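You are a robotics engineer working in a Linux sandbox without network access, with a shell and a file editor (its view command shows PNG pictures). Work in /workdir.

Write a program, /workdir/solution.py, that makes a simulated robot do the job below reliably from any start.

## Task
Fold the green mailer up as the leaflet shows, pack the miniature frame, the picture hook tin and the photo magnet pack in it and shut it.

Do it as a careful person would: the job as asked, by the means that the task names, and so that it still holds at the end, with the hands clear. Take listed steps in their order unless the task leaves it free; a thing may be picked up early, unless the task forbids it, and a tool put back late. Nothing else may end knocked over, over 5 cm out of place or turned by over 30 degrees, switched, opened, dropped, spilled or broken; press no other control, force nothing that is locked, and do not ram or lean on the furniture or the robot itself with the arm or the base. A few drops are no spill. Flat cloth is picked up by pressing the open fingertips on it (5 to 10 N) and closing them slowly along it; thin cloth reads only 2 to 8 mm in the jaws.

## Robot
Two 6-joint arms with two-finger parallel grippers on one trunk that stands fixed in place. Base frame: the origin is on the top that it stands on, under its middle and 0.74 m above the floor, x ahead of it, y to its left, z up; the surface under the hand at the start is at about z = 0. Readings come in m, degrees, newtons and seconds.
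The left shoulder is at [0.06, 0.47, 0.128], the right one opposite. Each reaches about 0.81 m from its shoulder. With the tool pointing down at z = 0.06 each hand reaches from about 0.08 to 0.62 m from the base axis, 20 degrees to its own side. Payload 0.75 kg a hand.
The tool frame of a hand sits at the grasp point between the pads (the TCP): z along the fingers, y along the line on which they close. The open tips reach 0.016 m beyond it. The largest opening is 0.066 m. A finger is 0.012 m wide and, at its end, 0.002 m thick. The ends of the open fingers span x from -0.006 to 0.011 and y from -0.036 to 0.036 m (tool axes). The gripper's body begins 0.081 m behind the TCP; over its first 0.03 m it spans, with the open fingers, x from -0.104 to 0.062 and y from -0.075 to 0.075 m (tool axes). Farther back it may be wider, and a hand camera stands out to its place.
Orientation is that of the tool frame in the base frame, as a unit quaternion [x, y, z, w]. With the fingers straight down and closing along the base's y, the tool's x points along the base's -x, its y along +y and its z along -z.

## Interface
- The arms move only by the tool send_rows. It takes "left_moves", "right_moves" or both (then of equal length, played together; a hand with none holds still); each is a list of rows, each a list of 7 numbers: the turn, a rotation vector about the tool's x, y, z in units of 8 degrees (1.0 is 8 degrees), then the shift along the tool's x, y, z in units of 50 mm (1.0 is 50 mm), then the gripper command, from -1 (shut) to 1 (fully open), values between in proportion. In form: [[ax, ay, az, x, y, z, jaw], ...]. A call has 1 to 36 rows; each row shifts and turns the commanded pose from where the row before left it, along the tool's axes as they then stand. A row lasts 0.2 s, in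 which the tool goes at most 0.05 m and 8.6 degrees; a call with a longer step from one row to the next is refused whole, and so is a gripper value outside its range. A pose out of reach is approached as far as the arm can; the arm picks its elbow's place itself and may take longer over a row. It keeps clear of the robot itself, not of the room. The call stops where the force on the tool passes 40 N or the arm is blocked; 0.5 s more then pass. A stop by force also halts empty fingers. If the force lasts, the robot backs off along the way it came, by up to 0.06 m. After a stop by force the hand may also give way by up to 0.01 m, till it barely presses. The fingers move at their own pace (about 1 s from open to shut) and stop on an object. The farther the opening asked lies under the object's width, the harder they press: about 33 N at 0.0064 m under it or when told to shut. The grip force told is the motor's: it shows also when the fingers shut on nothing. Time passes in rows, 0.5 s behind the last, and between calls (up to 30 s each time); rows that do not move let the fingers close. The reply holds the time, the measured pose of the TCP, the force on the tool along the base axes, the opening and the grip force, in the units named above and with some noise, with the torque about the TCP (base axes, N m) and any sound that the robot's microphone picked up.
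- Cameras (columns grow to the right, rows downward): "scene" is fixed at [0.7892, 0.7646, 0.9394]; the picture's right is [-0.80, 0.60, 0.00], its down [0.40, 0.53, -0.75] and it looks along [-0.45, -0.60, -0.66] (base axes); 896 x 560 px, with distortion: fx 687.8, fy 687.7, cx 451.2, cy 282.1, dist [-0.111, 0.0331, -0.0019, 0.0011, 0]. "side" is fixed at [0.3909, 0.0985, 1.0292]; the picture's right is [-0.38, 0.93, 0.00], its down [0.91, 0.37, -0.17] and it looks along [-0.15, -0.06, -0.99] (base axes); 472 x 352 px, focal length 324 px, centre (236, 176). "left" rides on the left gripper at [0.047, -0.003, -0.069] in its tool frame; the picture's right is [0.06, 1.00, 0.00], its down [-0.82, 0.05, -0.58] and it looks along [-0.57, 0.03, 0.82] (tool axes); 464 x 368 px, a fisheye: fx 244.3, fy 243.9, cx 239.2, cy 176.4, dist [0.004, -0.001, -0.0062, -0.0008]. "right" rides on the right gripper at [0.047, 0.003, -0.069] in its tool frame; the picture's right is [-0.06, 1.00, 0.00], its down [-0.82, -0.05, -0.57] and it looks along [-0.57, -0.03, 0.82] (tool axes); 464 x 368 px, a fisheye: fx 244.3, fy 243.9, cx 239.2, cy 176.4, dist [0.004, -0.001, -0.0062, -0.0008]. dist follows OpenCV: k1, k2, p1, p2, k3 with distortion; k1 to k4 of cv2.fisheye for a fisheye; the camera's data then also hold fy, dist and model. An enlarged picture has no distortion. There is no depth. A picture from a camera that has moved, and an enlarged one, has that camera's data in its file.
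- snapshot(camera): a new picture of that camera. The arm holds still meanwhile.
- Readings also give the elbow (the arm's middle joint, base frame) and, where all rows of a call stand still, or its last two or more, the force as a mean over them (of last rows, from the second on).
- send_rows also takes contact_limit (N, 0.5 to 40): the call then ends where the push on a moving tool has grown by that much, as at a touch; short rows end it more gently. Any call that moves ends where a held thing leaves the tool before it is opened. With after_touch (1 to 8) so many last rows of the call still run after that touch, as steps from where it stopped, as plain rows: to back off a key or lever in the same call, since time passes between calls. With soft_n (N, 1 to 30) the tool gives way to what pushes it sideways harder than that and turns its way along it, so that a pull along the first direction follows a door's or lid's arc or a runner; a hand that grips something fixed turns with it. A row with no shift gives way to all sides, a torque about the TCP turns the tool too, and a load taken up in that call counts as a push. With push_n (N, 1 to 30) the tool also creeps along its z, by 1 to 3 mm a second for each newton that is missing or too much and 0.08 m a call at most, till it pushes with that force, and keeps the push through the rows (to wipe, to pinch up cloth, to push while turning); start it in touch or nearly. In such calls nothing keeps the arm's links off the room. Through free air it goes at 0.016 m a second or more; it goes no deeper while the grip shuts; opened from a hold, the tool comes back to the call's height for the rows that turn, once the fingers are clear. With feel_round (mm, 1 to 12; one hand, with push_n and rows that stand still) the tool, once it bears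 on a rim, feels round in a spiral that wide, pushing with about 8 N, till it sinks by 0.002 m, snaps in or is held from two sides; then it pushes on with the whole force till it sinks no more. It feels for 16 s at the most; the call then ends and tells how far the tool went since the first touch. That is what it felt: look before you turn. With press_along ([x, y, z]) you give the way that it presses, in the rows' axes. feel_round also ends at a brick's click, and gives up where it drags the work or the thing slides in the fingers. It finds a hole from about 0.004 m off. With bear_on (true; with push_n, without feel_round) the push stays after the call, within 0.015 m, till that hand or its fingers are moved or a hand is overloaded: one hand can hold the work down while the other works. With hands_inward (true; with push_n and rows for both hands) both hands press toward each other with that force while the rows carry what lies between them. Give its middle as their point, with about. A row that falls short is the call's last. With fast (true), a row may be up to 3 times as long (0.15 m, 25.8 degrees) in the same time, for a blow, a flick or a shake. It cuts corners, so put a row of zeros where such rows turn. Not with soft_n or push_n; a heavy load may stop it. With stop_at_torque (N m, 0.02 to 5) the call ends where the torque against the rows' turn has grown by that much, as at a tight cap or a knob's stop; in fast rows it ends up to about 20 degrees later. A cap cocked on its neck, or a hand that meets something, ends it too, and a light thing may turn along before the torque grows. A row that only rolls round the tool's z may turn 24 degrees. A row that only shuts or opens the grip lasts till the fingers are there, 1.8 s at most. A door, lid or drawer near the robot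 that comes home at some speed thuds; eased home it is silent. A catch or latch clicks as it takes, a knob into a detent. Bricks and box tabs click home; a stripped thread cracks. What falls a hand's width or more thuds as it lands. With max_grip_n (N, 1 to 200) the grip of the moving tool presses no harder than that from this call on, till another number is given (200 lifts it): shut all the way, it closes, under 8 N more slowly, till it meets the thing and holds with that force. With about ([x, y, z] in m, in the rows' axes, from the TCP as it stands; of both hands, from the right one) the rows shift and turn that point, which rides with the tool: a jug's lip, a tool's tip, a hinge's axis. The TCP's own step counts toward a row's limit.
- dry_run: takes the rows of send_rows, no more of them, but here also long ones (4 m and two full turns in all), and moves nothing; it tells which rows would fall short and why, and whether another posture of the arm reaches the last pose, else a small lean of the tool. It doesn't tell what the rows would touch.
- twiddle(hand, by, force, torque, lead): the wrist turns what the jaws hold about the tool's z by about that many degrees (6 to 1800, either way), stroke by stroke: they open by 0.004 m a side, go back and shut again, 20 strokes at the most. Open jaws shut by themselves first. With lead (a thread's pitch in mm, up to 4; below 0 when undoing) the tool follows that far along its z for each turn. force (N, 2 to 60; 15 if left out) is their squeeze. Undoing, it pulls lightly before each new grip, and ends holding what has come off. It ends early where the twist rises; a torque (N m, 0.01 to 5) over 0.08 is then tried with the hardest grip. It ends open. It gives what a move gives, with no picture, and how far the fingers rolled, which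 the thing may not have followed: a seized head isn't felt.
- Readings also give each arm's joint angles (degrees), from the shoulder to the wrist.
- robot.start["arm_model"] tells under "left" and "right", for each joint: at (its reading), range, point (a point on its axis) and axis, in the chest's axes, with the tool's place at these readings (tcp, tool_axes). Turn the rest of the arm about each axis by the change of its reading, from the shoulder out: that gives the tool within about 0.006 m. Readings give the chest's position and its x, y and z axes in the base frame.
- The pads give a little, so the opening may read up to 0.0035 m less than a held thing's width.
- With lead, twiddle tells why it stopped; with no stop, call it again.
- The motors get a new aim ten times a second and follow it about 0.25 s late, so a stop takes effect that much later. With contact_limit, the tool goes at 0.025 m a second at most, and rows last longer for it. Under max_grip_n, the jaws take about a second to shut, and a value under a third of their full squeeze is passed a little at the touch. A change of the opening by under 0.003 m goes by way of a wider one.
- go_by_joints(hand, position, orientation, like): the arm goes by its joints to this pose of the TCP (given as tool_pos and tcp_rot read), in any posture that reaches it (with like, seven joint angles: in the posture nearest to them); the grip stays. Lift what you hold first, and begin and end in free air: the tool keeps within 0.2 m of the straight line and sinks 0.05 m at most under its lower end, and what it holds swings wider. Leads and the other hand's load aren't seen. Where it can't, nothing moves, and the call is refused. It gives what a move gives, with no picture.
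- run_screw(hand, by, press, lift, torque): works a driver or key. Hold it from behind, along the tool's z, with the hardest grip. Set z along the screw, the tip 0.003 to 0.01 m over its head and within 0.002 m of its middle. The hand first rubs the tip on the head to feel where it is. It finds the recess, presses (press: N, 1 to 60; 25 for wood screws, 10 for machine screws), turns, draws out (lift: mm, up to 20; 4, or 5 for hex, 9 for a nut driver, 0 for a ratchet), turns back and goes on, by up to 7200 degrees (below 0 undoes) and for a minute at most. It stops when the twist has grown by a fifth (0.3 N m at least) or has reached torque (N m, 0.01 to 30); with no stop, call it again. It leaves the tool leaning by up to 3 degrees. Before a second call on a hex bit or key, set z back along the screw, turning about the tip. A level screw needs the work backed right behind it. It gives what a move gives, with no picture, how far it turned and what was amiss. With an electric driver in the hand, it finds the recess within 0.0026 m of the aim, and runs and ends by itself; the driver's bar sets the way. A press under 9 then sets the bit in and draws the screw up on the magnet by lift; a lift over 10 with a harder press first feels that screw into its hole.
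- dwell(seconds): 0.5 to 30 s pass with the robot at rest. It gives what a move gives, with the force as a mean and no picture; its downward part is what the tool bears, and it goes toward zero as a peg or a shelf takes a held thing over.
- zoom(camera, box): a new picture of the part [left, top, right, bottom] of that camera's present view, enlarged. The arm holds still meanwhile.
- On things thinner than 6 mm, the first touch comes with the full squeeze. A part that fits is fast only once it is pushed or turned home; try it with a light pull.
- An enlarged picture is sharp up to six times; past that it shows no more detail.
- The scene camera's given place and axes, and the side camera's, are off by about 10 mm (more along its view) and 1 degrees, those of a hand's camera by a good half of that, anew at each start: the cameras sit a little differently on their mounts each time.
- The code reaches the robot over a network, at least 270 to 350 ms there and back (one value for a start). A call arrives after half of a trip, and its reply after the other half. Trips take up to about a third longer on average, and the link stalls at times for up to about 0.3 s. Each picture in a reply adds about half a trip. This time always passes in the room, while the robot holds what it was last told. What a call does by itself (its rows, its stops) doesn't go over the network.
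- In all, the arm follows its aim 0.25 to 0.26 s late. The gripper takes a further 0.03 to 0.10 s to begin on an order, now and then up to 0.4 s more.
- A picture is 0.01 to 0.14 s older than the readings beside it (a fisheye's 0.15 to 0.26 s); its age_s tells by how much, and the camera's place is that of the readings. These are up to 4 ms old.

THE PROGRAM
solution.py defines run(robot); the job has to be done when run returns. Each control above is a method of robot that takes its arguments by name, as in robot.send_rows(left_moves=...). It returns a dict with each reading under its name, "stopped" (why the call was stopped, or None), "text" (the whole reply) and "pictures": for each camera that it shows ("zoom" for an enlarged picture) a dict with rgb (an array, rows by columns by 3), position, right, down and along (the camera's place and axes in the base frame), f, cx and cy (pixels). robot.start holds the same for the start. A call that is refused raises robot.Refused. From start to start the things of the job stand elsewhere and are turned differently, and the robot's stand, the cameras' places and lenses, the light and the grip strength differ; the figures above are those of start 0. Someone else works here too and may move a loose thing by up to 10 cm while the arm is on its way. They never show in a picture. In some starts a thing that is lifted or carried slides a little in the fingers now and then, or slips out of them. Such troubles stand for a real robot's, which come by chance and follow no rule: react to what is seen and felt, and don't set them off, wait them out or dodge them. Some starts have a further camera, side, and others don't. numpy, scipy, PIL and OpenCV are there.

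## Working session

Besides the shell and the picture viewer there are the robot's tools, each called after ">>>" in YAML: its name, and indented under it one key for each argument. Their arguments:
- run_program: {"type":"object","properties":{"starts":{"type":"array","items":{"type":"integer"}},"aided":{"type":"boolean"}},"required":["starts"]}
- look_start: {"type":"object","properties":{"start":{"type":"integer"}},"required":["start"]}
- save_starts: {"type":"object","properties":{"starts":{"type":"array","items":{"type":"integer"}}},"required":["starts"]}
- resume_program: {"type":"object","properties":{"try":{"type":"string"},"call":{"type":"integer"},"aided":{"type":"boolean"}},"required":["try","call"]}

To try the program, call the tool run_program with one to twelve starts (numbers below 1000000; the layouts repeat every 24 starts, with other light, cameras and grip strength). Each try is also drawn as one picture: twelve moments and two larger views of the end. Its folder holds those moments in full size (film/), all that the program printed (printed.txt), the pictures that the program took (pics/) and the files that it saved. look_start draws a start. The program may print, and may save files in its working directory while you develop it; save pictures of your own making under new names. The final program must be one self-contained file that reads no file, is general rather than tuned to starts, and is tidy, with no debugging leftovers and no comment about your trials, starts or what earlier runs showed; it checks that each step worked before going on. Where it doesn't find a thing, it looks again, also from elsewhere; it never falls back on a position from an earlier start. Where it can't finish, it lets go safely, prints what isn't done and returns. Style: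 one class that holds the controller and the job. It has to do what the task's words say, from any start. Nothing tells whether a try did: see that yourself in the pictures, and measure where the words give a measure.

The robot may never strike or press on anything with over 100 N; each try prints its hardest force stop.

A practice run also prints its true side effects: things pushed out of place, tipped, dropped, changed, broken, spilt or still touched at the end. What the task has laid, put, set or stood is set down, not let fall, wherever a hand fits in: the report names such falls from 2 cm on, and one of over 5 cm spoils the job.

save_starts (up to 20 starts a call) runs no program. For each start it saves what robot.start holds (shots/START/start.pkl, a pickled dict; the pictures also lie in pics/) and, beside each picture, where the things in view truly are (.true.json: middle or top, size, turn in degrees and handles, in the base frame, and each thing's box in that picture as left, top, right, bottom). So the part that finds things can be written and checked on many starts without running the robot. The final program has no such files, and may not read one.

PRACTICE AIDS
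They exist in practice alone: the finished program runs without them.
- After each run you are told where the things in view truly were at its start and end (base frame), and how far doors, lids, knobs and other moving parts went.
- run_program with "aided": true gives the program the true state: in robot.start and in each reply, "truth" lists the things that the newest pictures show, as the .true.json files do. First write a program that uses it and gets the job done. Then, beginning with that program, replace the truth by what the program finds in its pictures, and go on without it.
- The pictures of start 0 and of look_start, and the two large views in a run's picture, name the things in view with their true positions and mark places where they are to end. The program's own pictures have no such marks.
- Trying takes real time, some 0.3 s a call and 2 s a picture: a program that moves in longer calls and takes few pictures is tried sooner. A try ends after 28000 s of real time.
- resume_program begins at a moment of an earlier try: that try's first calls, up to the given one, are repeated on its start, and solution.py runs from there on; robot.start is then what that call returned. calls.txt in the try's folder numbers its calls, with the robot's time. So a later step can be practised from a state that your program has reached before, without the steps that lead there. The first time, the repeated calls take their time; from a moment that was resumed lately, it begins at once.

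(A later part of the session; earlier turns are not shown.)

View /tmp/m.jpg

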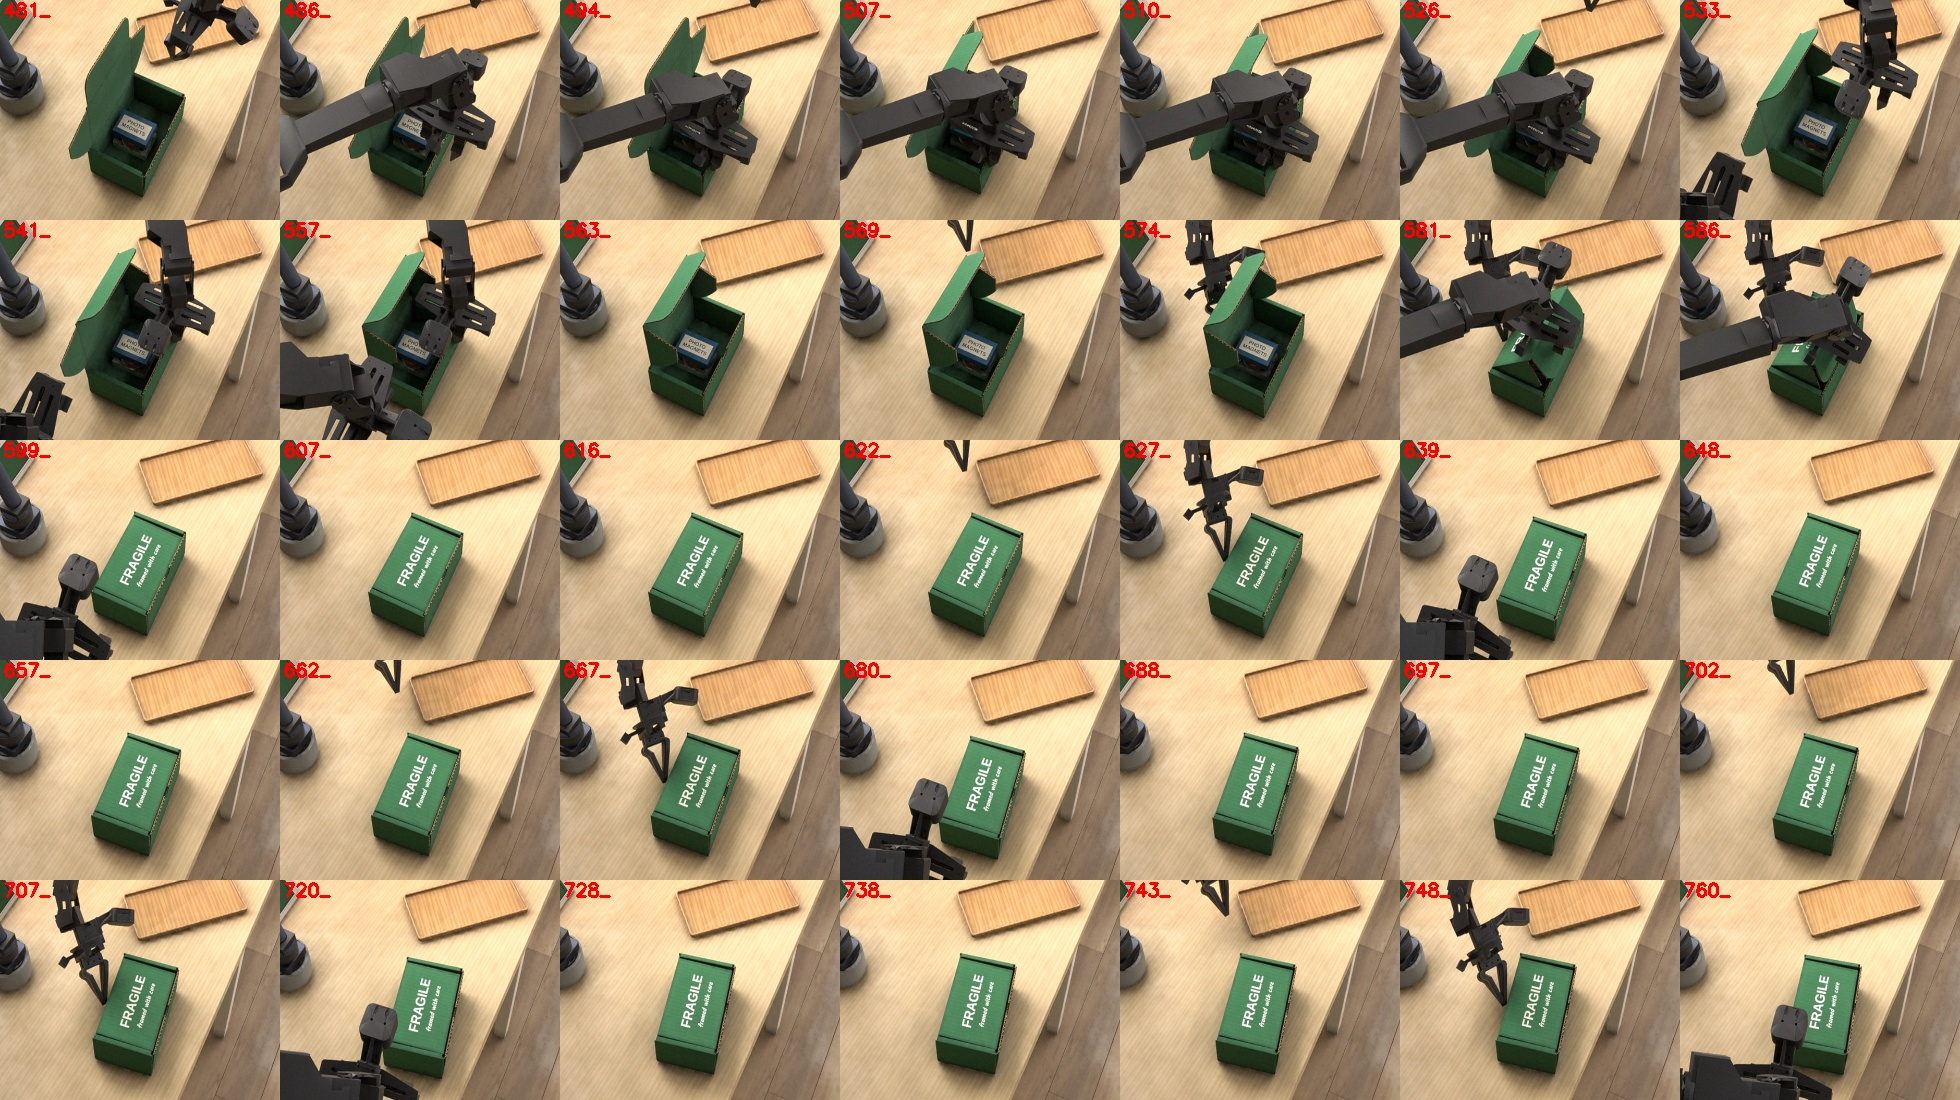

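```bash
cd /workdir; cat dev/src/a_head.py; cat dev/src/b_see.py | head -220; cat /tmp/t.py
```

```text
"""Folds the green mailer up, packs three things in it and shuts it.

Lengths are in mm, angles in degrees, forces in N. The mailer's own frame lies under the middle of its base, with
X toward the front wall, Y toward the left arm and Z up. A jointed model of the card is fitted to the pictures:
it gives the mailer's place and the angle of each crease, and the flat blank serves to calibrate arms and cameras.
"""
from collections import namedtuple
from contextlib import suppress
from functools import partial

import cv2
import numpy as np
from scipy.spatial.transform import Rotation

Pose = namedtuple('Pose', 'tip axes jaw force', defaults=(0, np.zeros(3)))
Camera = namedtuple('Camera', 'place axes twists')
Fit = namedtuple('Fit', 'state hits misses stray')

HANDS = ('left', 'right')
SIDE = {'left': 1, 'right': -1}
HAND_AT = {1: 'left', -1: 'right'}
OTHER = {'left': 'right', 'right': 'left'}
SUFFIX = {1: '+', -1: '-'}
UP = np.array([0., 0., 1.])

UPPER_ARM, FOREARM, HAND_LENGTH, TIP = 305.9, 300., 215., 15.
JOINT_LOW = np.array([-175, -104, 14, -175, -105, -175])
JOINT_HIGH = np.array([175, 70, 178, 175, 126, 175])
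JOINT_STIFFNESS = np.array([43, 265, 227, 10, 37, 10.4]) * 1000     # N mm per radian
OPEN = 66
LID = 108.7
ONE_LAYER, TWO_LAYERS = 0.9, 3.4    # the least that shut jaws read on so much card

# Length, width and colour of the things to pack, in their order.
THINGS = {'miniature frame': (72, 54, 'white'), 'picture hook tin': (52, 52, 'red'),
          'photo magnet pack': (74, 50, 'blue')}
THING_HEIGHT = 16
THING_TOP = 21

# Fingertip x, y, z and tool tilt, azimuth and roll from which the left hand looks at the blank to calibrate.
TOUR = ((310, 60, 190, 5, 0, 0), (260, 70, 110, 60, 150, -90), (260, 120, 80, 30, 180, 180),
        (230, -10, 70, 30, 120, 30), (320, 30, 70, 15, 30, 90), (330, 140, 90, 60, 30, -30),
        (300, 30, 80, 60, 30, -120), (350, 40, 90, 60, 60, -150), (250, 30, 70, 45, 150, -60))
# Bearings and distances from the left shoulder at which its hand looks for a thing that the scene camera misses.
LOOKOUTS = ((-35, 235), (-85, 235), (-55, 350), (0, 330))
LEFT_SHOULDER = np.array([60, 470, 0])

# How the numbers in calls, replies and pictures change in a mirror between the two arms.
MIRROR_SIGNS = {'moves': (-1, 1, -1, 1, -1, 1, 1), 'right': (-1, 1, -1),
                **dict.fromkeys(('tcp_rot', 'orientation'), (-1, 1, -1, 1)),
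                **dict.fromkeys(('tool_pos', 'force', 'position', 'down', 'along'), (1, -1, 1))}


def mirror(data):
    """A call's arguments, a reply or a picture, as a mirror between the two arms shows them."""
    image = {}
    for key, value in data.items():
        hand, _, name = key.partition('_')
        key, name = (f'{OTHER[hand]}_{name}', name) if hand in OTHER and name else (key, key)
        if isinstance(value, dict):
            key, value = OTHER.get(key, key), mirror(value)
        elif isinstance(value, str):
            value = OTHER.get(value, value)
        elif name in MIRROR_SIGNS:
            value = np.multiply(value, MIRROR_SIGNS[name]).tolist()
        image[key] = value
    if 'rgb' in data:
        image.update(rgb=cv2.flip(data['rgb'], 1), cx=data['rgb'].shape[1] - data['cx'])
    if data.get('model') == 'radial':
        image['dist'] = np.multiply(data['dist'], (1, 1, 1, -1, 1))
    return image


def unit(vector):
    vector = np.asarray(vector, float)
    return vector / (np.linalg.norm(vector, axis=-1, keepdims=True) + 1e-9)


def sin(angle):
    return np.sin(np.radians(angle))


def cos(angle):
    return np.cos(np.radians(angle))


def bearing(vector):
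    return np.degrees(np.arctan2(vector[1], vector[0]))


def wrap(angle, period=360):
    return (angle + period / 2) % period - period / 2


def rx(angle):
    return np.array([[1, 0, 0], [0, cos(angle), -sin(angle)], [0, sin(angle), cos(angle)]])


def ry(angle):
    return np.array([[cos(angle), 0, sin(angle)], [0, 1, 0], [-sin(angle), 0, cos(angle)]])


def rz(angle):
    return np.array([[cos(angle), -sin(angle), 0], [sin(angle), cos(angle), 0], [0, 0, 1]])


def rotation(vector):
    return Rotation.from_rotvec(vector, degrees=True).as_matrix()


def turn_between(start, end):
    return Rotation.from_matrix(start.T @ end).as_rotvec(degrees=True)


def tool(tilt, toward, roll=0):
    """Tool axes with the wrist leaning toward an azimuth; at roll 0 the jaws close in the plane of the lean."""
    return rz(toward) @ ry(tilt) @ np.array([[0, 1, 0], [1, 0, 0], [0, 0, -1.]]) @ rz(roll)


def arc(outward, radius, angle):
    """The point of a flap at a radius from its hinge, when it is lifted by an angle."""
    return radius * (cos(angle) * np.asarray(outward, float) + sin(angle) * UP)


def sweep(make, table, step=10):
    """Poses made from the rows of a table, filled in so that its first column changes by a step at most."""
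    table = np.array(table, float)
    poses = [make(*table[0])]
    for start, end in zip(table, table[1:]):
        count = max(1, int(np.ceil(abs(end[0] - start[0]) / step)))
        poses += [make(*row) for row in np.linspace(start, end, count + 1)[1:]]
    return poses


def block(*ranges):
    return np.array(np.meshgrid(*ranges), float).reshape(3, -1).T


# The rail, the motor and the bracket of a hand, from its fingertips.
HAND_BODY = (block((-30, 30), (-78, 78), (-114, -65)), block((-35, 35), (-35, 35), (-215, -110)),
             block((-120, -30), (-27, 27), (-158, -110)))
OPEN_FINGERS = block((-15, 15), (-42, 42), (-65, 0))


def forward(hand, joints):
    """Fingertip point, tool axes, and a point and the axis of each joint."""
    side = SIDE[hand]
    shoulder = np.array([60, 470 * side, 128.])
    swung = rz(-side * joints[0])
    elbow = shoulder + UPPER_ARM * swung @ ry(joints[1] + 11.3)[:, 2]
    forearm = swung @ ry(joints[1] + joints[2])
    wrist = elbow + FOREARM * forearm[:, 2]
    rolled = forearm @ rz(-side * joints[3])
    axes = rolled @ ry(joints[4]) @ rz(-side * joints[5])
    points = np.array([shoulder, shoulder, elbow, wrist, wrist, wrist])
    lines = np.array([-side * UP, swung[:, 1], swung[:, 1], -side * forearm[:, 2], rolled[:, 1], -side * axes[:, 2]])
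    return wrist + HAND_LENGTH * axes[:, 2], axes, points, lines


def flip_wrist(joints):
    return wrap(joints * [1, 1, 1, 1, -1, 1] + [0, 0, 0, 180, 0, 180])


def inverse(hand, tip, axes, near=None):
    """Joint angles for a fingertip pose, on the wrist branch nearest to some given ones."""
    side = SIDE[hand]
    wrist = tip - HAND_LENGTH * axes[:, 2] - [60, 470 * side, 128]
    out, span = np.hypot(*wrist[:2]), np.linalg.norm(wrist)
    bend = np.degrees(np.arccos(min(1, (UPPER_ARM ** 2 + span ** 2 - FOREARM ** 2) / (2 * UPPER_ARM * span))))
    upper = bearing([wrist[2], out]) - bend
    fore = bearing([wrist[2] - UPPER_ARM * cos(upper), out - UPPER_ARM * sin(upper)])
    rest = (rz(bearing(wrist)) @ ry(fore)).T @ axes
    joints = np.array([-side * bearing(wrist), upper - 11.3, fore - upper + 11.3, -side * bearing(rest[:, 2]),
                       np.degrees(np.arccos(np.clip(rest[2, 2], -1, 1))), -side * bearing([-rest[2, 0], rest[2, 1]])])
    if near is None:
        return joints
    return min((near + wrap(choice - near) for choice in (joints, flip_wrist(joints))),
               key=lambda choice: abs(choice - near).sum())


def lag(joints, way):
    """How far the soft joints rest from their aim, by weight and by friction against the way they last moved."""
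    load = 6.3 * sin(joints[1] + 11.3) + 3.8 * sin(joints[1] + joints[2])
    friction = np.array([0.12, 0.247 + 0.079 * load, 0.47, 0.29, 0.22, 0.22])
    return np.array([0.07, 0.153 * load - 0.265, 0.08, -0.88, 0.11, 0.34]) - way * friction


def draw_blank():
    """Each panel of the flat blank: its parent, a point of its crease, the way it extends, and its outline."""
    def both(half):
        return half + [(x, -y) for x, y in half[::-1]]

    panels = {
        'base': (None, (0, 0), (1, 0), both([(-56.5, 93.2), (56.5, 93.2)])),
        'front': ('base', (56.5, 0), (1, 0), both([(56.5, 91.6), (127.5, 91.6), (127.5, 11), (121, 9), (116.5, 1)])),
        'back': ('base', (-56.5, 0), (-1, 0), both([(-56.5, 91.6), (-127.3, 91.6)])),
        'lid': ('back', (-127.3, 0), (-1, 0), both([(-127.3, 83), (-236, 83)])),
        'tuck': ('lid', (-236, 0), (-1, 0),
                 both([(-236, 78), (-280, 78), (-287.5, 76.5), (-294, 72), (-298.5, 65.5), (-300, 58)]))}
    ear = [(59, 90), (59, 140), (63, 143.8), (109, 143.8), (123, 119), (125, 90)]
    wing = [(-229, 82), (-206.3, 145.5), (-175, 145.5), (-155.6, 129), (-143, 116), (-136, 105.5), (-130.5, 92),
            (-129.5, 82)]
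    inner = [(54, 171.2), (51, 242.5), (41, 242.5), (40, 245.5), (19, 245.5), (18, 242.5)]
    for side, sign in SUFFIX.items():
        for name, parent, crease, outline in (
                ('front ear', 'front', 90, ear),
                ('back ear', 'back', 90, [(-x, y) for x, y in ear]),
                ('wing', 'lid', 82, wing),
                ('outer', 'base', 93.2, [(-57.5, 93.2), (-57.5, 164.3), (57.5, 164.3), (57.5, 93.2)]),
                ('top', 'outer' + sign, 164.3, [(-56, 164.3), (-54, 171.2), (54, 171.2), (56, 164.3)]),
                ('inner', 'top' + sign, 171.2, inner + [(-x, y) for x, y in inner[::-1]])):
            panels[name + sign] = (parent, (0, side * crease), (0, side), [(x, side * y) for x, y in outline])
    return panels


BLANK = draw_blank()
PANELS = list(BLANK)
OUTLINES = [np.array(BLANK[name][3], float) for name in PANELS]
PARENTS = [PANELS.index(BLANK[name][0] or 'base') for name in PANELS]
CREASE_POINTS = np.array([(*BLANK[name][1], 1.5) for name in PANELS])
CREASE_AXES = np.cross([(*BLANK[name][2], 0) for name in PANELS], UP)
SLOTS = [np.array([(-12, -2.5), (12, -2.5), (12, 2.5), (-12, 2.5)]) + (x, y)
         for x in (-29.5, 29.5) for y in (-87.7, 87.7)]

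# The estimated state: the mailer's x, y and yaw, its creases, then the errors of each arm and camera.
CREASE = {name: 2 + index for index, name in enumerate(PANELS) if index}
CREASES = slice(3, 19)
ERRORS = {'left': slice(19, 31), 'right': slice(31, 43), 'scene': slice(43, 49)}
ERROR_SPREAD = np.array(([2.] * 6 + [6.] * 3 + [0.5] * 3) * 2 + [12.] * 3 + [1.] * 3)
STATE_SIZE = 49


def paint_blank():
    """The panels' numbers on a half-millimetre grid round the blank, with -1 where there is no card."""
    grid = np.zeros((1280, 1280), np.uint8)
    for number, outline in [*enumerate(OUTLINES, 1), *((0, slot) for slot in SLOTS)]:
        cv2.fillPoly(grid, [np.int32((outline + 319.75) * 32)], number, shift=4)
    return grid.astype(int) - 1


PANEL_GRID = paint_blank()


def panel_at(points):
    cells = np.clip((points[..., :2] + 320) * 2, 0, 1279).astype(int)
    return PANEL_GRID[cells[..., 1], cells[..., 0]]


def sample_edges():
    """Points along all edges of the panels, with their panels and the ways out of the card."""
    rows = []
    for panel, outline, turn in [*((i, o, 1) for i, o in enumerate(OUTLINES)), *((0, slot, -1) for slot in SLOTS)]:
        turn *= np.sign(cv2.contourArea(np.float32(outline), True))
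        for start, end in zip(outline, np.roll(outline, -1, 0)):
            length, along = np.linalg.norm(end - start), unit(end - start)
            count = int((length + 0.5) / 5)
            rows += [(panel, *(start + along * length * (i + 0.5) / count), 1.5, turn * along[1], -turn * along[0], 0)
                     for i in range(count)]
    rows = np.array(rows)
    return rows[:, 0].astype(int), rows[:, 1:4], rows[:, 4:]


def carried_by():
    """For each panel, which creases move it."""
    moved = np.eye(len(PANELS))
    for panel in range(1, len(PANELS)):
        moved[panel] += moved[PARENTS[panel]]
    return moved[:, 1:]


EDGE_PANELS, EDGE_POINTS, EDGE_OUTWARD = sample_edges()
EDGE_IS_CUT = panel_at(EDGE_POINTS + EDGE_OUTWARD) < 0
CARRIED_BY = carried_by()


def fold(state):
    """Axes and origins that take each panel from the flat blank to its place."""
    turns = rotation(CREASE_AXES * np.r_[0, state[CREASES]][:, None])
    axes, origins = [rz(state[2])], [np.array([*state[:2], 0])]
    for parent, point, turn in zip(PARENTS[1:], CREASE_POINTS[1:], turns[1:]):
        origins.append(origins[parent] + axes[parent] @ (point - turn @ point))
        axes.append(axes[parent] @ turn)
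    return np.array(axes), np.array(origins)


def folded(angles):
    """The same in the mailer's own frame, for given angles of creases, by the panels' names."""
    state = np.zeros(STATE_SIZE)
    state[[CREASE[name] for name in angles]] = list(angles.values())
    return dict(zip(PANELS, zip(*fold(state))))


def apply(axes, vectors):
    return np.einsum('nij,nj->ni', axes, vectors)


def turning(points, axes):
    """Twists (velocity of the origin, spin) for one degree about each of some lines."""
    return np.radians(np.c_[np.cross(points, axes), axes])


def shifting(axes):
    return np.c_[axes, np.zeros_like(axes)]


def card_distance(panels, eye, points):
    """How far the sight from an eye toward each point goes till it meets card."""
    axes, origins = panels
    start = np.einsum('pji,pj->pi', axes, eye - origins)[:, None]
    sight = unit(points - eye) @ axes
    distance = (1.5 - start[..., 2]) / (sight[..., 2] + 1e-9)
    met = panel_at(start + sight * distance[..., None]) == np.arange(len(PANELS))[:, None]
    return np.where(met & (distance > 0), distance, np.inf).min(0)


def ramp(value, low, high):
    return np.clip((value - low) / (high - low), 0, 1)


def colours(rgb):
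    """How much each pixel looks like each of the colours that matter; the robot is none of them."""
    red, green, blue = cv2.split(cv2.GaussianBlur(np.float32(rgb), (0, 0), 0.7))
    warmth, greenness = (red - blue) / (red + blue + 40), (green - red) / (green + red + 20)
    return {'card': ramp(greenness, 0.05, 0.13) * ramp(green - blue, -6, 2),
            'wood': np.maximum(ramp(warmth, 0.04, 0.09), ramp(red, 140, 170)) * ramp(-greenness, -0.04, -0.01),
            'red': ramp(-greenness, 0.1, 0.2) * ramp((red - 2 * green + blue) / (red + green + 20), 0.06, 0.15),
            'blue': ramp(-warmth, 0.1, 0.2) * ramp(blue - green, 0, 10),
            'white': ramp(-warmth, -0.25, 0) * ramp(red, 50, 90) * ramp(-greenness, -0.1, -0.04),
            'tint': green - red,
            'light': np.log(red + green + 20)}


def sample(image, pixels):
    """An image's values at an array of pixel positions, zero outside it."""
    return cv2.remap(image, np.float32(np.clip(pixels - 0.5, -9, 9999)), None, cv2.INTER_LINEAR)


class MailerPacker:
    """The controller of the two arms, the sight, and the job."""

    def __init__(self, robot):
        self.robot = robot
        self.state = np.zeros(STATE_SIZE)
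        self.limits = dict.fromkeys(CREASE, (-75, 170))
        self.table_edge = None
        self.holder = None
        self.overfold = 152
        self.brought = set()
        self.mounts, self.goal, self.sent, self.aimed, self.way = {}, {}, {}, {}, {}
        self.mirrored = self.reading = self.scene = None
        self.take_view(False)

    def take_view(self, mirrored):
        """From now on see the room and the robot as they are, or else in a mirror, with left for right."""
        self.mirrored = mirrored
        self.reading = mirror(self.robot.start) if mirrored else self.robot.start
        pictures = self.reading['pictures']
        self.scene = pictures['scene']
        for hand in HANDS:
            tip, axes = self.read(hand)
            place, sight = self.placed(pictures[hand])
            self.mounts[hand] = (axes.T @ (place - tip), axes.T @ sight)
        self.call('dwell', seconds=0.5)
        for hand in HANDS:
            self.goal[hand] = Pose(*self.read(hand), OPEN)
            self.anchor(hand)

    # Pictures

    @staticmethod
    def placed(picture):
        return 1000 * np.array(picture['position']), np.array([picture[k] for k in ('right', 'down', 'along')]).T

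    def view_of(self, name, picture):
        """A picture without distortion, sorted into colours, with what places its camera."""
        rgb, focal, centre = picture['rgb'], picture['f'], np.array([picture['cx'], picture['cy']])
        if picture.get('model'):
            lens = np.array([[focal, 0, centre[0] - 0.5], [0, picture['fy'], centre[1] - 0.5], [0, 0, 1]])
            fisheye = picture['model'] == 'fisheye'
            size = (660, 480) if fisheye else rgb.shape[1::-1]
            centre = np.array(size) / 2
            plain = np.array([[focal, 0, centre[0] - 0.5], [0, focal, centre[1] - 0.5], [0, 0, 1]])
            make_maps = (cv2.fisheye if fisheye else cv2).initUndistortRectifyMap
            maps = make_maps(lens, np.array(picture['dist']), np.eye(3), plain, size, cv2.CV_32FC1)
            rgb = cv2.remap(rgb, *maps, cv2.INTER_CUBIC)
        view = {'name': name, 'focal': focal, 'centre': centre, 'size': np.array(rgb.shape[1::-1]), **colours(rgb)}
        view['rgb'] = rgb  #DEV
        if name in HANDS:
            view['joints'] = self.read_joints(name)
        self.mask_robot(view)
        return view

    def mask_robot(self, view):
        """The robot mirrors the table's colour here and there, so nothing counts as wood where it stands."""
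        camera = self.camera(view, self.state)
        parts = [block((-50, 50), (-50, 50), (0, 80))]
        for hand in HANDS:
            tip, axes, points, _ = forward(hand, self.joints(hand))
            gap = self.opening(hand) / 2
            finger = np.vstack([block((-9, 9), (gap - 4, gap + 6), (3, 3)),
                                block((-30, 30), (gap, gap + 30), (-65, -65))])
            parts += [part @ axes.T + tip for part in (finger, finger * [1, -1, 1], *HAND_BODY)]
            parts.append(np.vstack([point + block(*[(-28, 28)] * 3) for point in points[2:4]]))
        for part in parts:
            pixels, depths = self.project(view, camera, part)
            if depths.min() > 5:
                for colour in ('wood', 'white'):
                    cv2.fillConvexPoly(view[colour], cv2.convexHull(np.int32(pixels)), 0)

    def hand_view(self, hand):
        return self.view_of(hand, self.call('snapshot', camera=hand)['pictures'][hand])

    def scene_view(self, middle, radius):
        """The scene camera's enlarged view of a ball."""
        place, axes = self.placed(self.scene)
        offset = (middle - place) @ axes
        pixel = self.scene['f'] * offset[:2] / offset[2] + [self.scene['cx'], self.scene['cy']]
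        half = self.scene['f'] * radius / offset[2] * np.array([1.3, 0.85])
        size = np.array(self.scene['rgb'].shape[1::-1])
        box = [*np.clip(pixel - half, 0, size - 40), *np.clip(pixel + half, 40, size)]
        if self.mirrored:
            box[0], box[2] = size[0] - box[2], size[0] - box[0]
        reply = self.call('zoom', camera='scene', box=[int(edge) for edge in box])
        return self.view_of('scene', reply['pictures']['zoom'])

    def camera(self, view, state, slack=np.zeros(6)):
        """Where a view's camera truly is, and its twists for each of its errors and for the view's own slack."""
        errors = state[ERRORS[view['name']]]
        if view['name'] in HANDS:
            tip, carrier, points, lines = forward(view['name'], view['joints'] + errors[:6])
            twists = [turning(points, lines)]
            place, axes = self.mounts[view['name']]
        else:
            tip, carrier, twists = np.zeros(3), np.eye(3), []
            place, axes = self.placed(self.scene)
        place = tip + carrier @ (place + errors[-6:-3]) + slack[:3]
        axes = rotation(slack[3:]) @ carrier @ rotation(errors[-3:]) @ axes
        for ways in (carrier.T, np.eye(3)):
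            twists += [shifting(ways), turning(place, ways)]
        return Camera(place, axes, np.vstack(twists))

    @staticmethod
    def project(view, camera, points):
        """Pixels and depths of points."""
        offsets = (points - camera.place) @ camera.axes
        depths = np.maximum(offsets[..., 2], 1)
        return view['focal'] * offsets[..., :2] / depths[..., None] + view['centre'], depths

    def overhead(self, view, camera, image, middle, half, cell, height=0):
        """An image of a view laid onto a level square: rows run along y, columns along x."""
        steps = np.arange(-half, half + cell / 2, cell)
        x, y = np.meshgrid(middle[0] + steps, middle[1] + steps)
        return sample(image, self.project(view, camera, np.dstack([x, y, np.full_like(x, height)]))[0])

    # The model of the card

    def visible_edges(self, view, camera, state):
        """The edge points where the view should show green card end: their panels, and places in the blank."""
        panels = fold(state)
        axes, origins = panels[0][EDGE_PANELS], panels[1][EDGE_PANELS]
        sight = unit(np.einsum('nji,nj->ni', axes, camera.place - origins) - EDGE_POINTS)
        flat = EDGE_POINTS + 1.5 * np.sign(sight[:, 2:]) * UP
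        points, outward = apply(axes, flat) + origins, apply(axes, EDGE_OUTWARD)
        pixels, depths = self.project(view, camera, points)
        keep = np.flatnonzero((abs(pixels - view['size'] / 2) < view['size'] / 2 - 4).all(1) & (depths > 30)
                              & (abs(sight[:, 2]) > 0.15))
        points, outward, pixels, scale = points[keep], outward[keep], pixels[keep], view['focal'] / depths[keep]
        along = self.project(view, camera, points + np.cross(axes[keep, :, 2], outward))[0] - pixels
        normals = unit(along[:, ::-1] * [1, -1])
        across = ((self.project(view, camera, points + outward)[0] - pixels) * normals).sum(1)[:, None]
        inside, outside = points - 2 * outward, points + outward * np.maximum(3, 3 / (abs(across) + 0.01))
        hidden = card_distance(panels, camera.place, inside) < np.linalg.norm(inside - camera.place, axis=1) - 4
        clear = np.isinf(card_distance(panels, camera.place, outside))
        cut_shows = EDGE_IS_CUT[keep] & (3 * scale * (sight * EDGE_OUTWARD)[keep].sum(1) > 1.5)
        spaced = keep % np.ceil(0.6 / (np.linalg.norm(along, axis=1) + 0.01)) == 0
        edges = {'panels': EDGE_PANELS[keep], 'flat': flat[keep], 'pixels': pixels, 'scale': scale, 'clear': clear,
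                 'normals': normals * np.sign(across)}
        return {key: value[spaced & ~hidden & (clear | cut_shows)] for key, value in edges.items()}

    def match_edges(self, view, camera, state, reach):
        """Pair each visible edge point with the nearest place across it where green gives way to wood or cut card."""
        edges = self.visible_edges(view, camera, state)
        if not len(edges['flat']):
            return None
        limit = np.clip(reach * edges['scale'], 3, 45)[:, None]
        steps = np.arange(-int(limit.max()) - 4, int(limit.max()) + 5)
        lines = edges['pixels'][:, None] + steps[:, None] * edges['normals'][:, None]
        card, wood, tint = (sample(view[name], lines) for name in ('card', 'wood', 'tint'))
        ends = card[:, :-6] * card[:, 1:-5] * np.max([wood[:, 4:-2], wood[:, 5:-1], wood[:, 6:]], axis=0) > 0.4
        nearness = ends * (limit + 1 - abs(steps[3:-3]))
        halfway = steps[1:] - 0.5
        drop = np.maximum(-np.diff(tint), 0) ** 2 * (abs(halfway - steps[3:-3][nearness.argmax(1), None]) < 3.5)
        offsets = (drop * halfway).sum(1) / (drop.sum(1) + 1e-6)
        found = nearness.max(1) > 0
        middle, gap = len(steps) // 2, 4
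        wrong = (wood[:, middle - gap] > 0.5) | (edges['clear'] & (card[:, middle:middle + gap + 1].min(1) > 0.5))
        edges['pixels'] = edges['pixels'] + offsets[:, None] * edges['normals']
        close = found & (abs(offsets) < 1 + edges['scale'])
        return {key: value[found] for key, value in edges.items()} | {'hits': close.sum(), 'misses': wrong.sum()}

    def linearise(self, view, camera, state, match, reach):
        """Weighted misfits of a view's matched edges, and how they change with the mailer and with the camera."""
        axes, origins = fold(state)
        points = apply(axes[match['panels']], match['flat']) + origins[match['panels']]
        pixels, depths = self.project(view, camera, points)
        normals = match['normals']
        misfits = ((pixels - match['pixels']) * normals).sum(1)
        slopes = np.c_[view['focal'] * normals, -((pixels - view['centre']) * normals).sum(1)] / depths[:, None]
        slopes = slopes @ camera.axes.T
        wrenches = np.c_[slopes, np.cross(points, slopes)]
        whole = np.vstack([shifting(np.eye(3)[:2]), turning(origins[:1], UP[None])])
        creases = turning(apply(axes, CREASE_POINTS) + origins, apply(axes, CREASE_AXES))[1:]
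        change = np.c_[wrenches @ whole.T, wrenches @ creases.T * CARRIED_BY[match['panels']],
                       -wrenches @ camera.twists.T]
        noise = np.hypot(0.5, 0.4 * match['scale'])
        weights = 0.5 / noise / np.hypot(1, misfits / np.maximum(1.2 * noise, 0.3 * reach * match['scale']))
        return misfits * weights, change * weights[:, None]

    def fit(self, views, start, prior, spread, reaches=(16, 10, 6, 3, 2), fixed=0):
        """Fit the state, followed by six numbers of slack for each view, to the views' edges.

        The first `fixed` views keep the matches that they have.
        """
        state = start.copy()
        slack_spreads = [[0.8] * 3 + [0.25] * 3 if view['name'] in HANDS else [0.2] * 3 + [0.01] * 3 for view in views]
        stiffness = (np.concatenate([spread, *slack_spreads]) + 1e-4) ** -2
        prior = np.r_[prior[:STATE_SIZE], np.zeros(6 * len(views))]
        for reach in reaches:
            for rematch in (True, False):
                normal, pull = np.diag(stiffness), stiffness * (prior - state)
                for index, view in enumerate(views):
                    slack = STATE_SIZE + 6 * index + np.arange(6)
                    camera = self.camera(view, state, state[slack])
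                    if rematch and index >= fixed:
                        view['match'] = self.match_edges(view, camera, state, reach)
                    if view['match']:
                        misfits, change = self.linearise(view, camera, state, view['match'], reach)
                        columns = np.r_[:CREASES.stop, ERRORS[view['name']], slack]
                        normal[np.ix_(columns, columns)] += change.T @ change
                        pull[columns] -= change.T @ misfits
                state += np.linalg.solve(normal, pull)
                state[CREASES] = np.clip(state[CREASES], *zip(*self.limits.values()))
        matches = [view['match'] for view in views[fixed:] if view['match']]
        return Fit(state, sum(match['hits'] for match in matches), sum(match['misses'] for match in matches),
                   sum(self.stray(view, state) for view in views[fixed:]))

    def stray(self, view, state):
        """How many spots of a view are green where the model has no card, or wood where it has."""
        camera = self.camera(view, state)
        card, wood = (view[colour][5::10, 5::10].ravel() > 0.7 for colour in ('card', 'wood'))
        pixels = np.dstack(np.meshgrid(*(np.arange(5, size, 10) + 0.5 for size in view['size']))).reshape(-1, 2)
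        sights = np.c_[(pixels - view['centre']) / view['focal'], np.ones(len(pixels))] @ camera.axes.T
        covered = np.isfinite(card_distance(fold(state), camera.place, camera.place + sights))
        return (card & ~covered).sum() + (wood & covered).sum()

    def search(self, view, state, distance, turns):
        """The x, y and yaw, within a distance and some turns of the state's, where the card best covers the green."""
import glob,cv2,numpy as np,os
from multiprocessing import Pool
def table_tint(rgb):
    red,green,blue=cv2.split(cv2.GaussianBlur(np.float32(rgb),(0,0),1))
    card=np.uint8((green-red>0.12*(green+red+20))&(green>0.9*blue))
    card=cv2.erode(card,np.ones((5,5)))
    if card.sum()<500: return None
    beside=(cv2.dilate(card,np.ones((29,29)))>cv2.dilate(card,np.ones((13,13))))&(red>1.5*np.median(red[card>0]))&(green>np.median(green[card>0]))&(rgb.max(2)<250)
    if beside.sum()<200: return None
    c=card>0
    return [np.median(red[beside]/green[beside]),np.median(blue[beside]/green[beside]),np.median(red[c]/green[c]),np.median(blue[c]/green[c])]
def f(d):
    o=os.path.basename(d)
    for cam in('zoom','left','right'):
        T=[table_tint(cv2.imread(x)[...,::-1]) for x in sorted(glob.glob(d+f'/pics/0[0-8]*_{cam}.png')) if not '/000_' in x][:9]
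        n=len(T); T=np.array([t for t in T if t])
        o+=f' | {cam[0]} {len(T)}/{n} '+(' '.join(f'{v:.2f}' for v in np.median(T,0))+f' sd {T[:,0].std():.2f}' if len(T) else '')
    return o
print('\n'.join(Pool(6).map(f,sorted(glob.glob('runs/079_*')+glob.glob('runs/08[01]_*')))))
```

```bash
cd /workdir; grep -n "def " dev/src/d_job.py dev/src/e_run.py; awk '/def lid_gap/,0' dev/src/d_job.py | head -200; cat dev/src/e_run.py; tail -40 runs/081_start1017/printed.txt
```

```text
dev/src/d_job.py:3:    def find_blank(self):
dev/src/d_job.py:12:    def survey(self):
dev/src/d_job.py:44:    def is_at(self, goal):
dev/src/d_job.py:47:    def keep_at(self, goal):
dev/src/d_job.py:52:    def turn_round(self):
dev/src/d_job.py:67:            def at(turn, z, push=0):
dev/src/d_job.py:84:    def slide(self, goal):
dev/src/d_job.py:93:        def above(z):
dev/src/d_job.py:122:    def lift_flap(self, hand, creases, hinge, azimuth, edge, overhang=False):
dev/src/d_job.py:132:        def at(x, z, tilt, push=0, press=0):
dev/src/d_job.py:136:        def fingertip():
dev/src/d_job.py:141:        def push_in(tilt, push):
dev/src/d_job.py:155:        def guesses(*slopes):
dev/src/d_job.py:183:    def plain_edge(width):
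dev/src/d_job.py:186:    def behind_flap(self, hinge, azimuth, length, table=0):
dev/src/d_job.py:190:        def at(angle, radius, tilt, jaw, firm=0):
dev/src/d_job.py:196:    def crease_front(self):
dev/src/d_job.py:212:    def crease_back_ear(self):
dev/src/d_job.py:229:    def wall_force(angle, radius, way):
dev/src/d_job.py:234:    def creep(self, hand, at, angle, height):
dev/src/d_job.py:244:    def raise_back(self):
dev/src/d_job.py:257:        def on_ear(wall, ear, twist=0, press=0, lead=0, jaw=0, back_off=0):
dev/src/d_job.py:281:        def on_wall(angle, firm=1, gap=3):
dev/src/d_job.py:307:    def raise_front(self):
dev/src/d_job.py:318:        def at(angle, radius=60, tilt=24, jaw=34, firm=1):
dev/src/d_job.py:338:    def fold_ear(self, side, way):
dev/src/d_job.py:344:        def at(inward, outward, z, jaw=OPEN, firm=0, leaning=1):
dev/src/d_job.py:374:    def check_fold(self, flap, squeezed, parent):
dev/src/d_job.py:383:    def station(self, side):
dev/src/d_job.py:387:    def hold_for(self, side):
dev/src/d_job.py:405:    def clamp(self, hand, spot, axes, jaw, height, ahead=0):
dev/src/d_job.py:407:        def at(z, jaw, ahead=0):
dev/src/d_job.py:421:    def fold_ears(self, side):
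dev/src/d_job.py:433:    def side_point(angle, along, share=0.51, most=90):
dev/src/d_job.py:439:    def side_pose(self, side, y, z, tilt, jaw=OPEN, finger=1, press=0):
dev/src/d_job.py:443:    def crease_side(self, side):
dev/src/d_job.py:466:    def roll_side(self, side):
dev/src/d_job.py:470:        def over(angle, along, tilt):
dev/src/d_job.py:508:    def let_go(self):
dev/src/d_job.py:520:    def carry(self):
dev/src/d_job.py:534:    def clamp_front(self, hand):
dev/src/d_job.py:539:    def free_box(self):
dev/src/d_job.py:550:    def grasps(self, name, place):
dev/src/d_job.py:556:        def worth(axes):
dev/src/d_job.py:566:    def go_round(self, pose):
dev/src/d_job.py:576:    def visit(self, name, place):
dev/src/d_job.py:590:    def locate(self, name):
dev/src/d_job.py:603:    def holds(self, name):
dev/src/d_job.py:606:    def pack(self, name):
dev/src/d_job.py:614:        def at(z, jaw):
dev/src/d_job.py:641:    def stow(self, name, tilt):
dev/src/d_job.py:645:        def at(x, y, z, jaw=0):
dev/src/d_job.py:648:        def check_hold():
dev/src/d_job.py:669:    def lies_in_box(self, name):
dev/src/d_job.py:678:    def crease_tuck(self):
dev/src/d_job.py:686:        def at(angle, lead=0, jaw=0, y=65):
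dev/src/d_job.py:703:    def fold_wing(self, side):
dev/src/d_job.py:717:        def at(inward, outward, jaw=OPEN):
dev/src/d_job.py:720:        def pinch(angle, lean, jaw=0, radius=45):
dev/src/d_job.py:743:    def fold_wings(self):
dev/src/d_job.py:750:    def lid_point(lid, along, tuck=0, beyond=0):
dev/src/d_job.py:755:    def lid_slope(self):
dev/src/d_job.py:758:    def astride(self, lid, tuck, beyond=48):
dev/src/d_job.py:768:    def push_lid_back(self):
dev/src/d_job.py:772:        def at(angle, beyond=58, up=-22):
dev/src/d_job.py:782:    def lead_tuck_in(self):
dev/src/d_job.py:797:        def follow(first, last):
dev/src/d_job.py:823:    def tuck_end(self):
dev/src/d_job.py:830:    def lid_gap(self):
dev/src/d_job.py:844:    def shut(self):
dev/src/d_job.py:855:        def on_lid(lid, tilt, press=0, jaw=OPEN):
dev/src/d_job.py:885:    def fold_in(self, crease, action, angle=70):
dev/src/d_job.py:893:    def clear_hands(self):
dev/src/d_job.py:909:    def attempt(self, step, tries=6):
dev/src/d_job.py:922:    def steps(self):
dev/src/d_job.py:936:    def work(self):
dev/src/e_run.py:3:def run(robot):
    def lid_gap(self):
        """How much higher the lid's outline is near the front than near the hinge, as seen level from the side."""
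        view = self.hand_view('right')
        camera, heights = self.camera(view, self.state), np.arange(50, 150, 0.5)
        tops = []
        for x in (30, -35):
            points = [[self.to_base((x + aside, -83, z)) for aside in (-4, 0, 4)] for z in heights]
            green = sample(view['card'], self.project(view, camera, np.array(points))[0]).mean(1) > 0.6
            tops.append(heights[np.convolve(green, np.ones(8))[:len(green)] > 7].max(initial=0))
        self.tops = tops  #DEV
        if abs(tops[1] - 75) > 15:
            return np.inf
        return abs(tops[0] - tops[1])

    def shut(self):
        """Shut the lid against a fingertip behind the box, and see from the side that it stays down."""
        if self.angle('lid') < 25:
            self.free_box()
        backing = tool(55, 135)
        self.go({'left': self.pose((-100, 150, 110), backing)})
        self.look()
        self.fly({'left': [self.pose((-90, 10, 62), backing), self.pose((-72, -5, 58), backing)]})
        self.move({'left': self.pose((-58, -10, 58), backing)}, speed=40)
        self.look({'lid': (self.angle('lid'),), 'tuck': (self.angle('tuck'),)})

        def on_lid(lid, tilt, press=0, jaw=OPEN):
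            return self.pose(self.lid_point(lid, 64), ry(tilt) @ rx(20) @ tool(0, 0, 180), jaw, 1, -press * UP)

        if self.angle('lid') < 58 or self.angle('lid') + self.angle('tuck') < 140:
            if self.lid_slope() > 25:
                self.push_lid_back()
                self.move({'left': self.pose((-58, -10, 58), backing)}, speed=40)
            self.lead_tuck_in()
        else:
            self.go({'right': on_lid(64, 15)._replace(tip=on_lid(64, 15).tip + 60 * UP)})
        self.insist('right', [on_lid(74, 15, 0, 54)], speed=50, spin=20)
        self.insist('right', [on_lid(80, 5), on_lid(86, 0), on_lid(92, 0, 3)], speed=50, spin=20)
        self.call('dwell', seconds=8)
        self.move({'right': on_lid(76, 0)}, speed=6)
        self.fly({'right': [self.shifted('right', 75 * UP), self.shifted('right', (0, -150, 85))],
                  'left': [self.shifted('left', (-20, 20, 10)), self.shifted('left', (-30, 150, 70))]})
        self.park('left')
        self.go({'right': self.pose((0, -200, 130), tool(30, -90, 90), OPEN)})
        self.look({'lid': (90, 75, 50), 'tuck': (88, 95, 58)})
        self.fly({'right': self.pose((0, -190, 26), tool(30, -90, 90), OPEN)})
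        self.call('dwell', seconds=10)
        gap = self.lid_gap()
        self.fly({'right': self.pose((0, -210, 130), tool(30, -90, 90), OPEN)})
        self.park('right')
        if gap > 4.5:
            self.look({'lid': (80, 65, 50), 'tuck': (95, 58)})
            raise RuntimeError('the lid did not stay shut')

    # The whole job

    def fold_in(self, crease, action, angle=70):
        """Work on a crease till it is seen to stay at an angle or more, three times at most."""
        for _ in range(3):
            if self.angle(crease) < angle:
                action()
        if self.angle(crease) < angle:
            raise RuntimeError(f'the {crease} crease did not stay folded')

    def clear_hands(self):
        """Let go, draw each hand back along its fingers, and take it away to its own side."""
        self.holder = None
        for hand in HANDS:
            self.goal[hand] = self.here(hand)._replace(jaw=min(OPEN, self.opening(hand) + 14))
            with suppress(RuntimeError):
                self.move({hand: self.goal[hand]}, hold=2, steady=True)
        for hand in HANDS:
            here, side = self.goal[hand], SIDE[hand]
            x, y, z = here.tip - 80 * here.axes[:, 2] * (here.tip[2] < 160)
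            for spot in (x, y, z), (x, side * max(side * y, side * self.state[1] + 230), max(z, 190)):
                with suppress(RuntimeError):
                    self.fly({hand: here._replace(tip=np.array(spot))}, speed=120)
            with suppress(RuntimeError):
                self.park(hand)

    def attempt(self, step, tries=6):
        """Do a step; when it goes wrong, clear the hands, see how things stand, and begin it again."""
        for number in range(tries):
            try:
                if number and self.table_edge:
                    self.look()
                return step()
            except (RuntimeError, ValueError, cv2.error) as trouble:
                self.trouble = trouble  #DEV
                self.clear_hands()
                if number == tries - 1:
                    raise RuntimeError(trouble) from trouble

    def steps(self):
        return [('finding the mailer', self.survey),
                ('creasing the front wall', lambda: self.fold_in('front', self.crease_front, 30)),
                ('raising the back wall', lambda: self.fold_in('back', self.raise_back, 84)),
                ('raising the front wall', lambda: self.fold_in('front', self.raise_front, 84)),
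                ('folding in the left ears', lambda: self.fold_ears(1)),
                ('rolling the left side', lambda: self.roll_side(1)),
                ('folding in the right ears', lambda: self.fold_ears(-1)),
                ('rolling the right side', lambda: self.roll_side(-1)),
                *((f'packing the {name}', lambda name=name: self.pack(name)) for name in THINGS),
                ('bending the flap of the lid', lambda: self.fold_in('tuck', self.crease_tuck, 40)),
                ('folding in the wings', self.fold_wings),
                ('shutting the lid', self.shut)]

    def work(self):
        steps = self.steps()
        for index, (_, step) in enumerate(steps):
            try:
                self.attempt(step)
            except RuntimeError as trouble:
                print(f'Stopped, because {trouble}. Not done: {", ".join(name for name, _ in steps[index:])}.')
                return
        print('The mailer is folded up, packed and shut.')


def run(robot):
    MailerPacker(robot).work()
The mailer is folded up, packed and shut.
```

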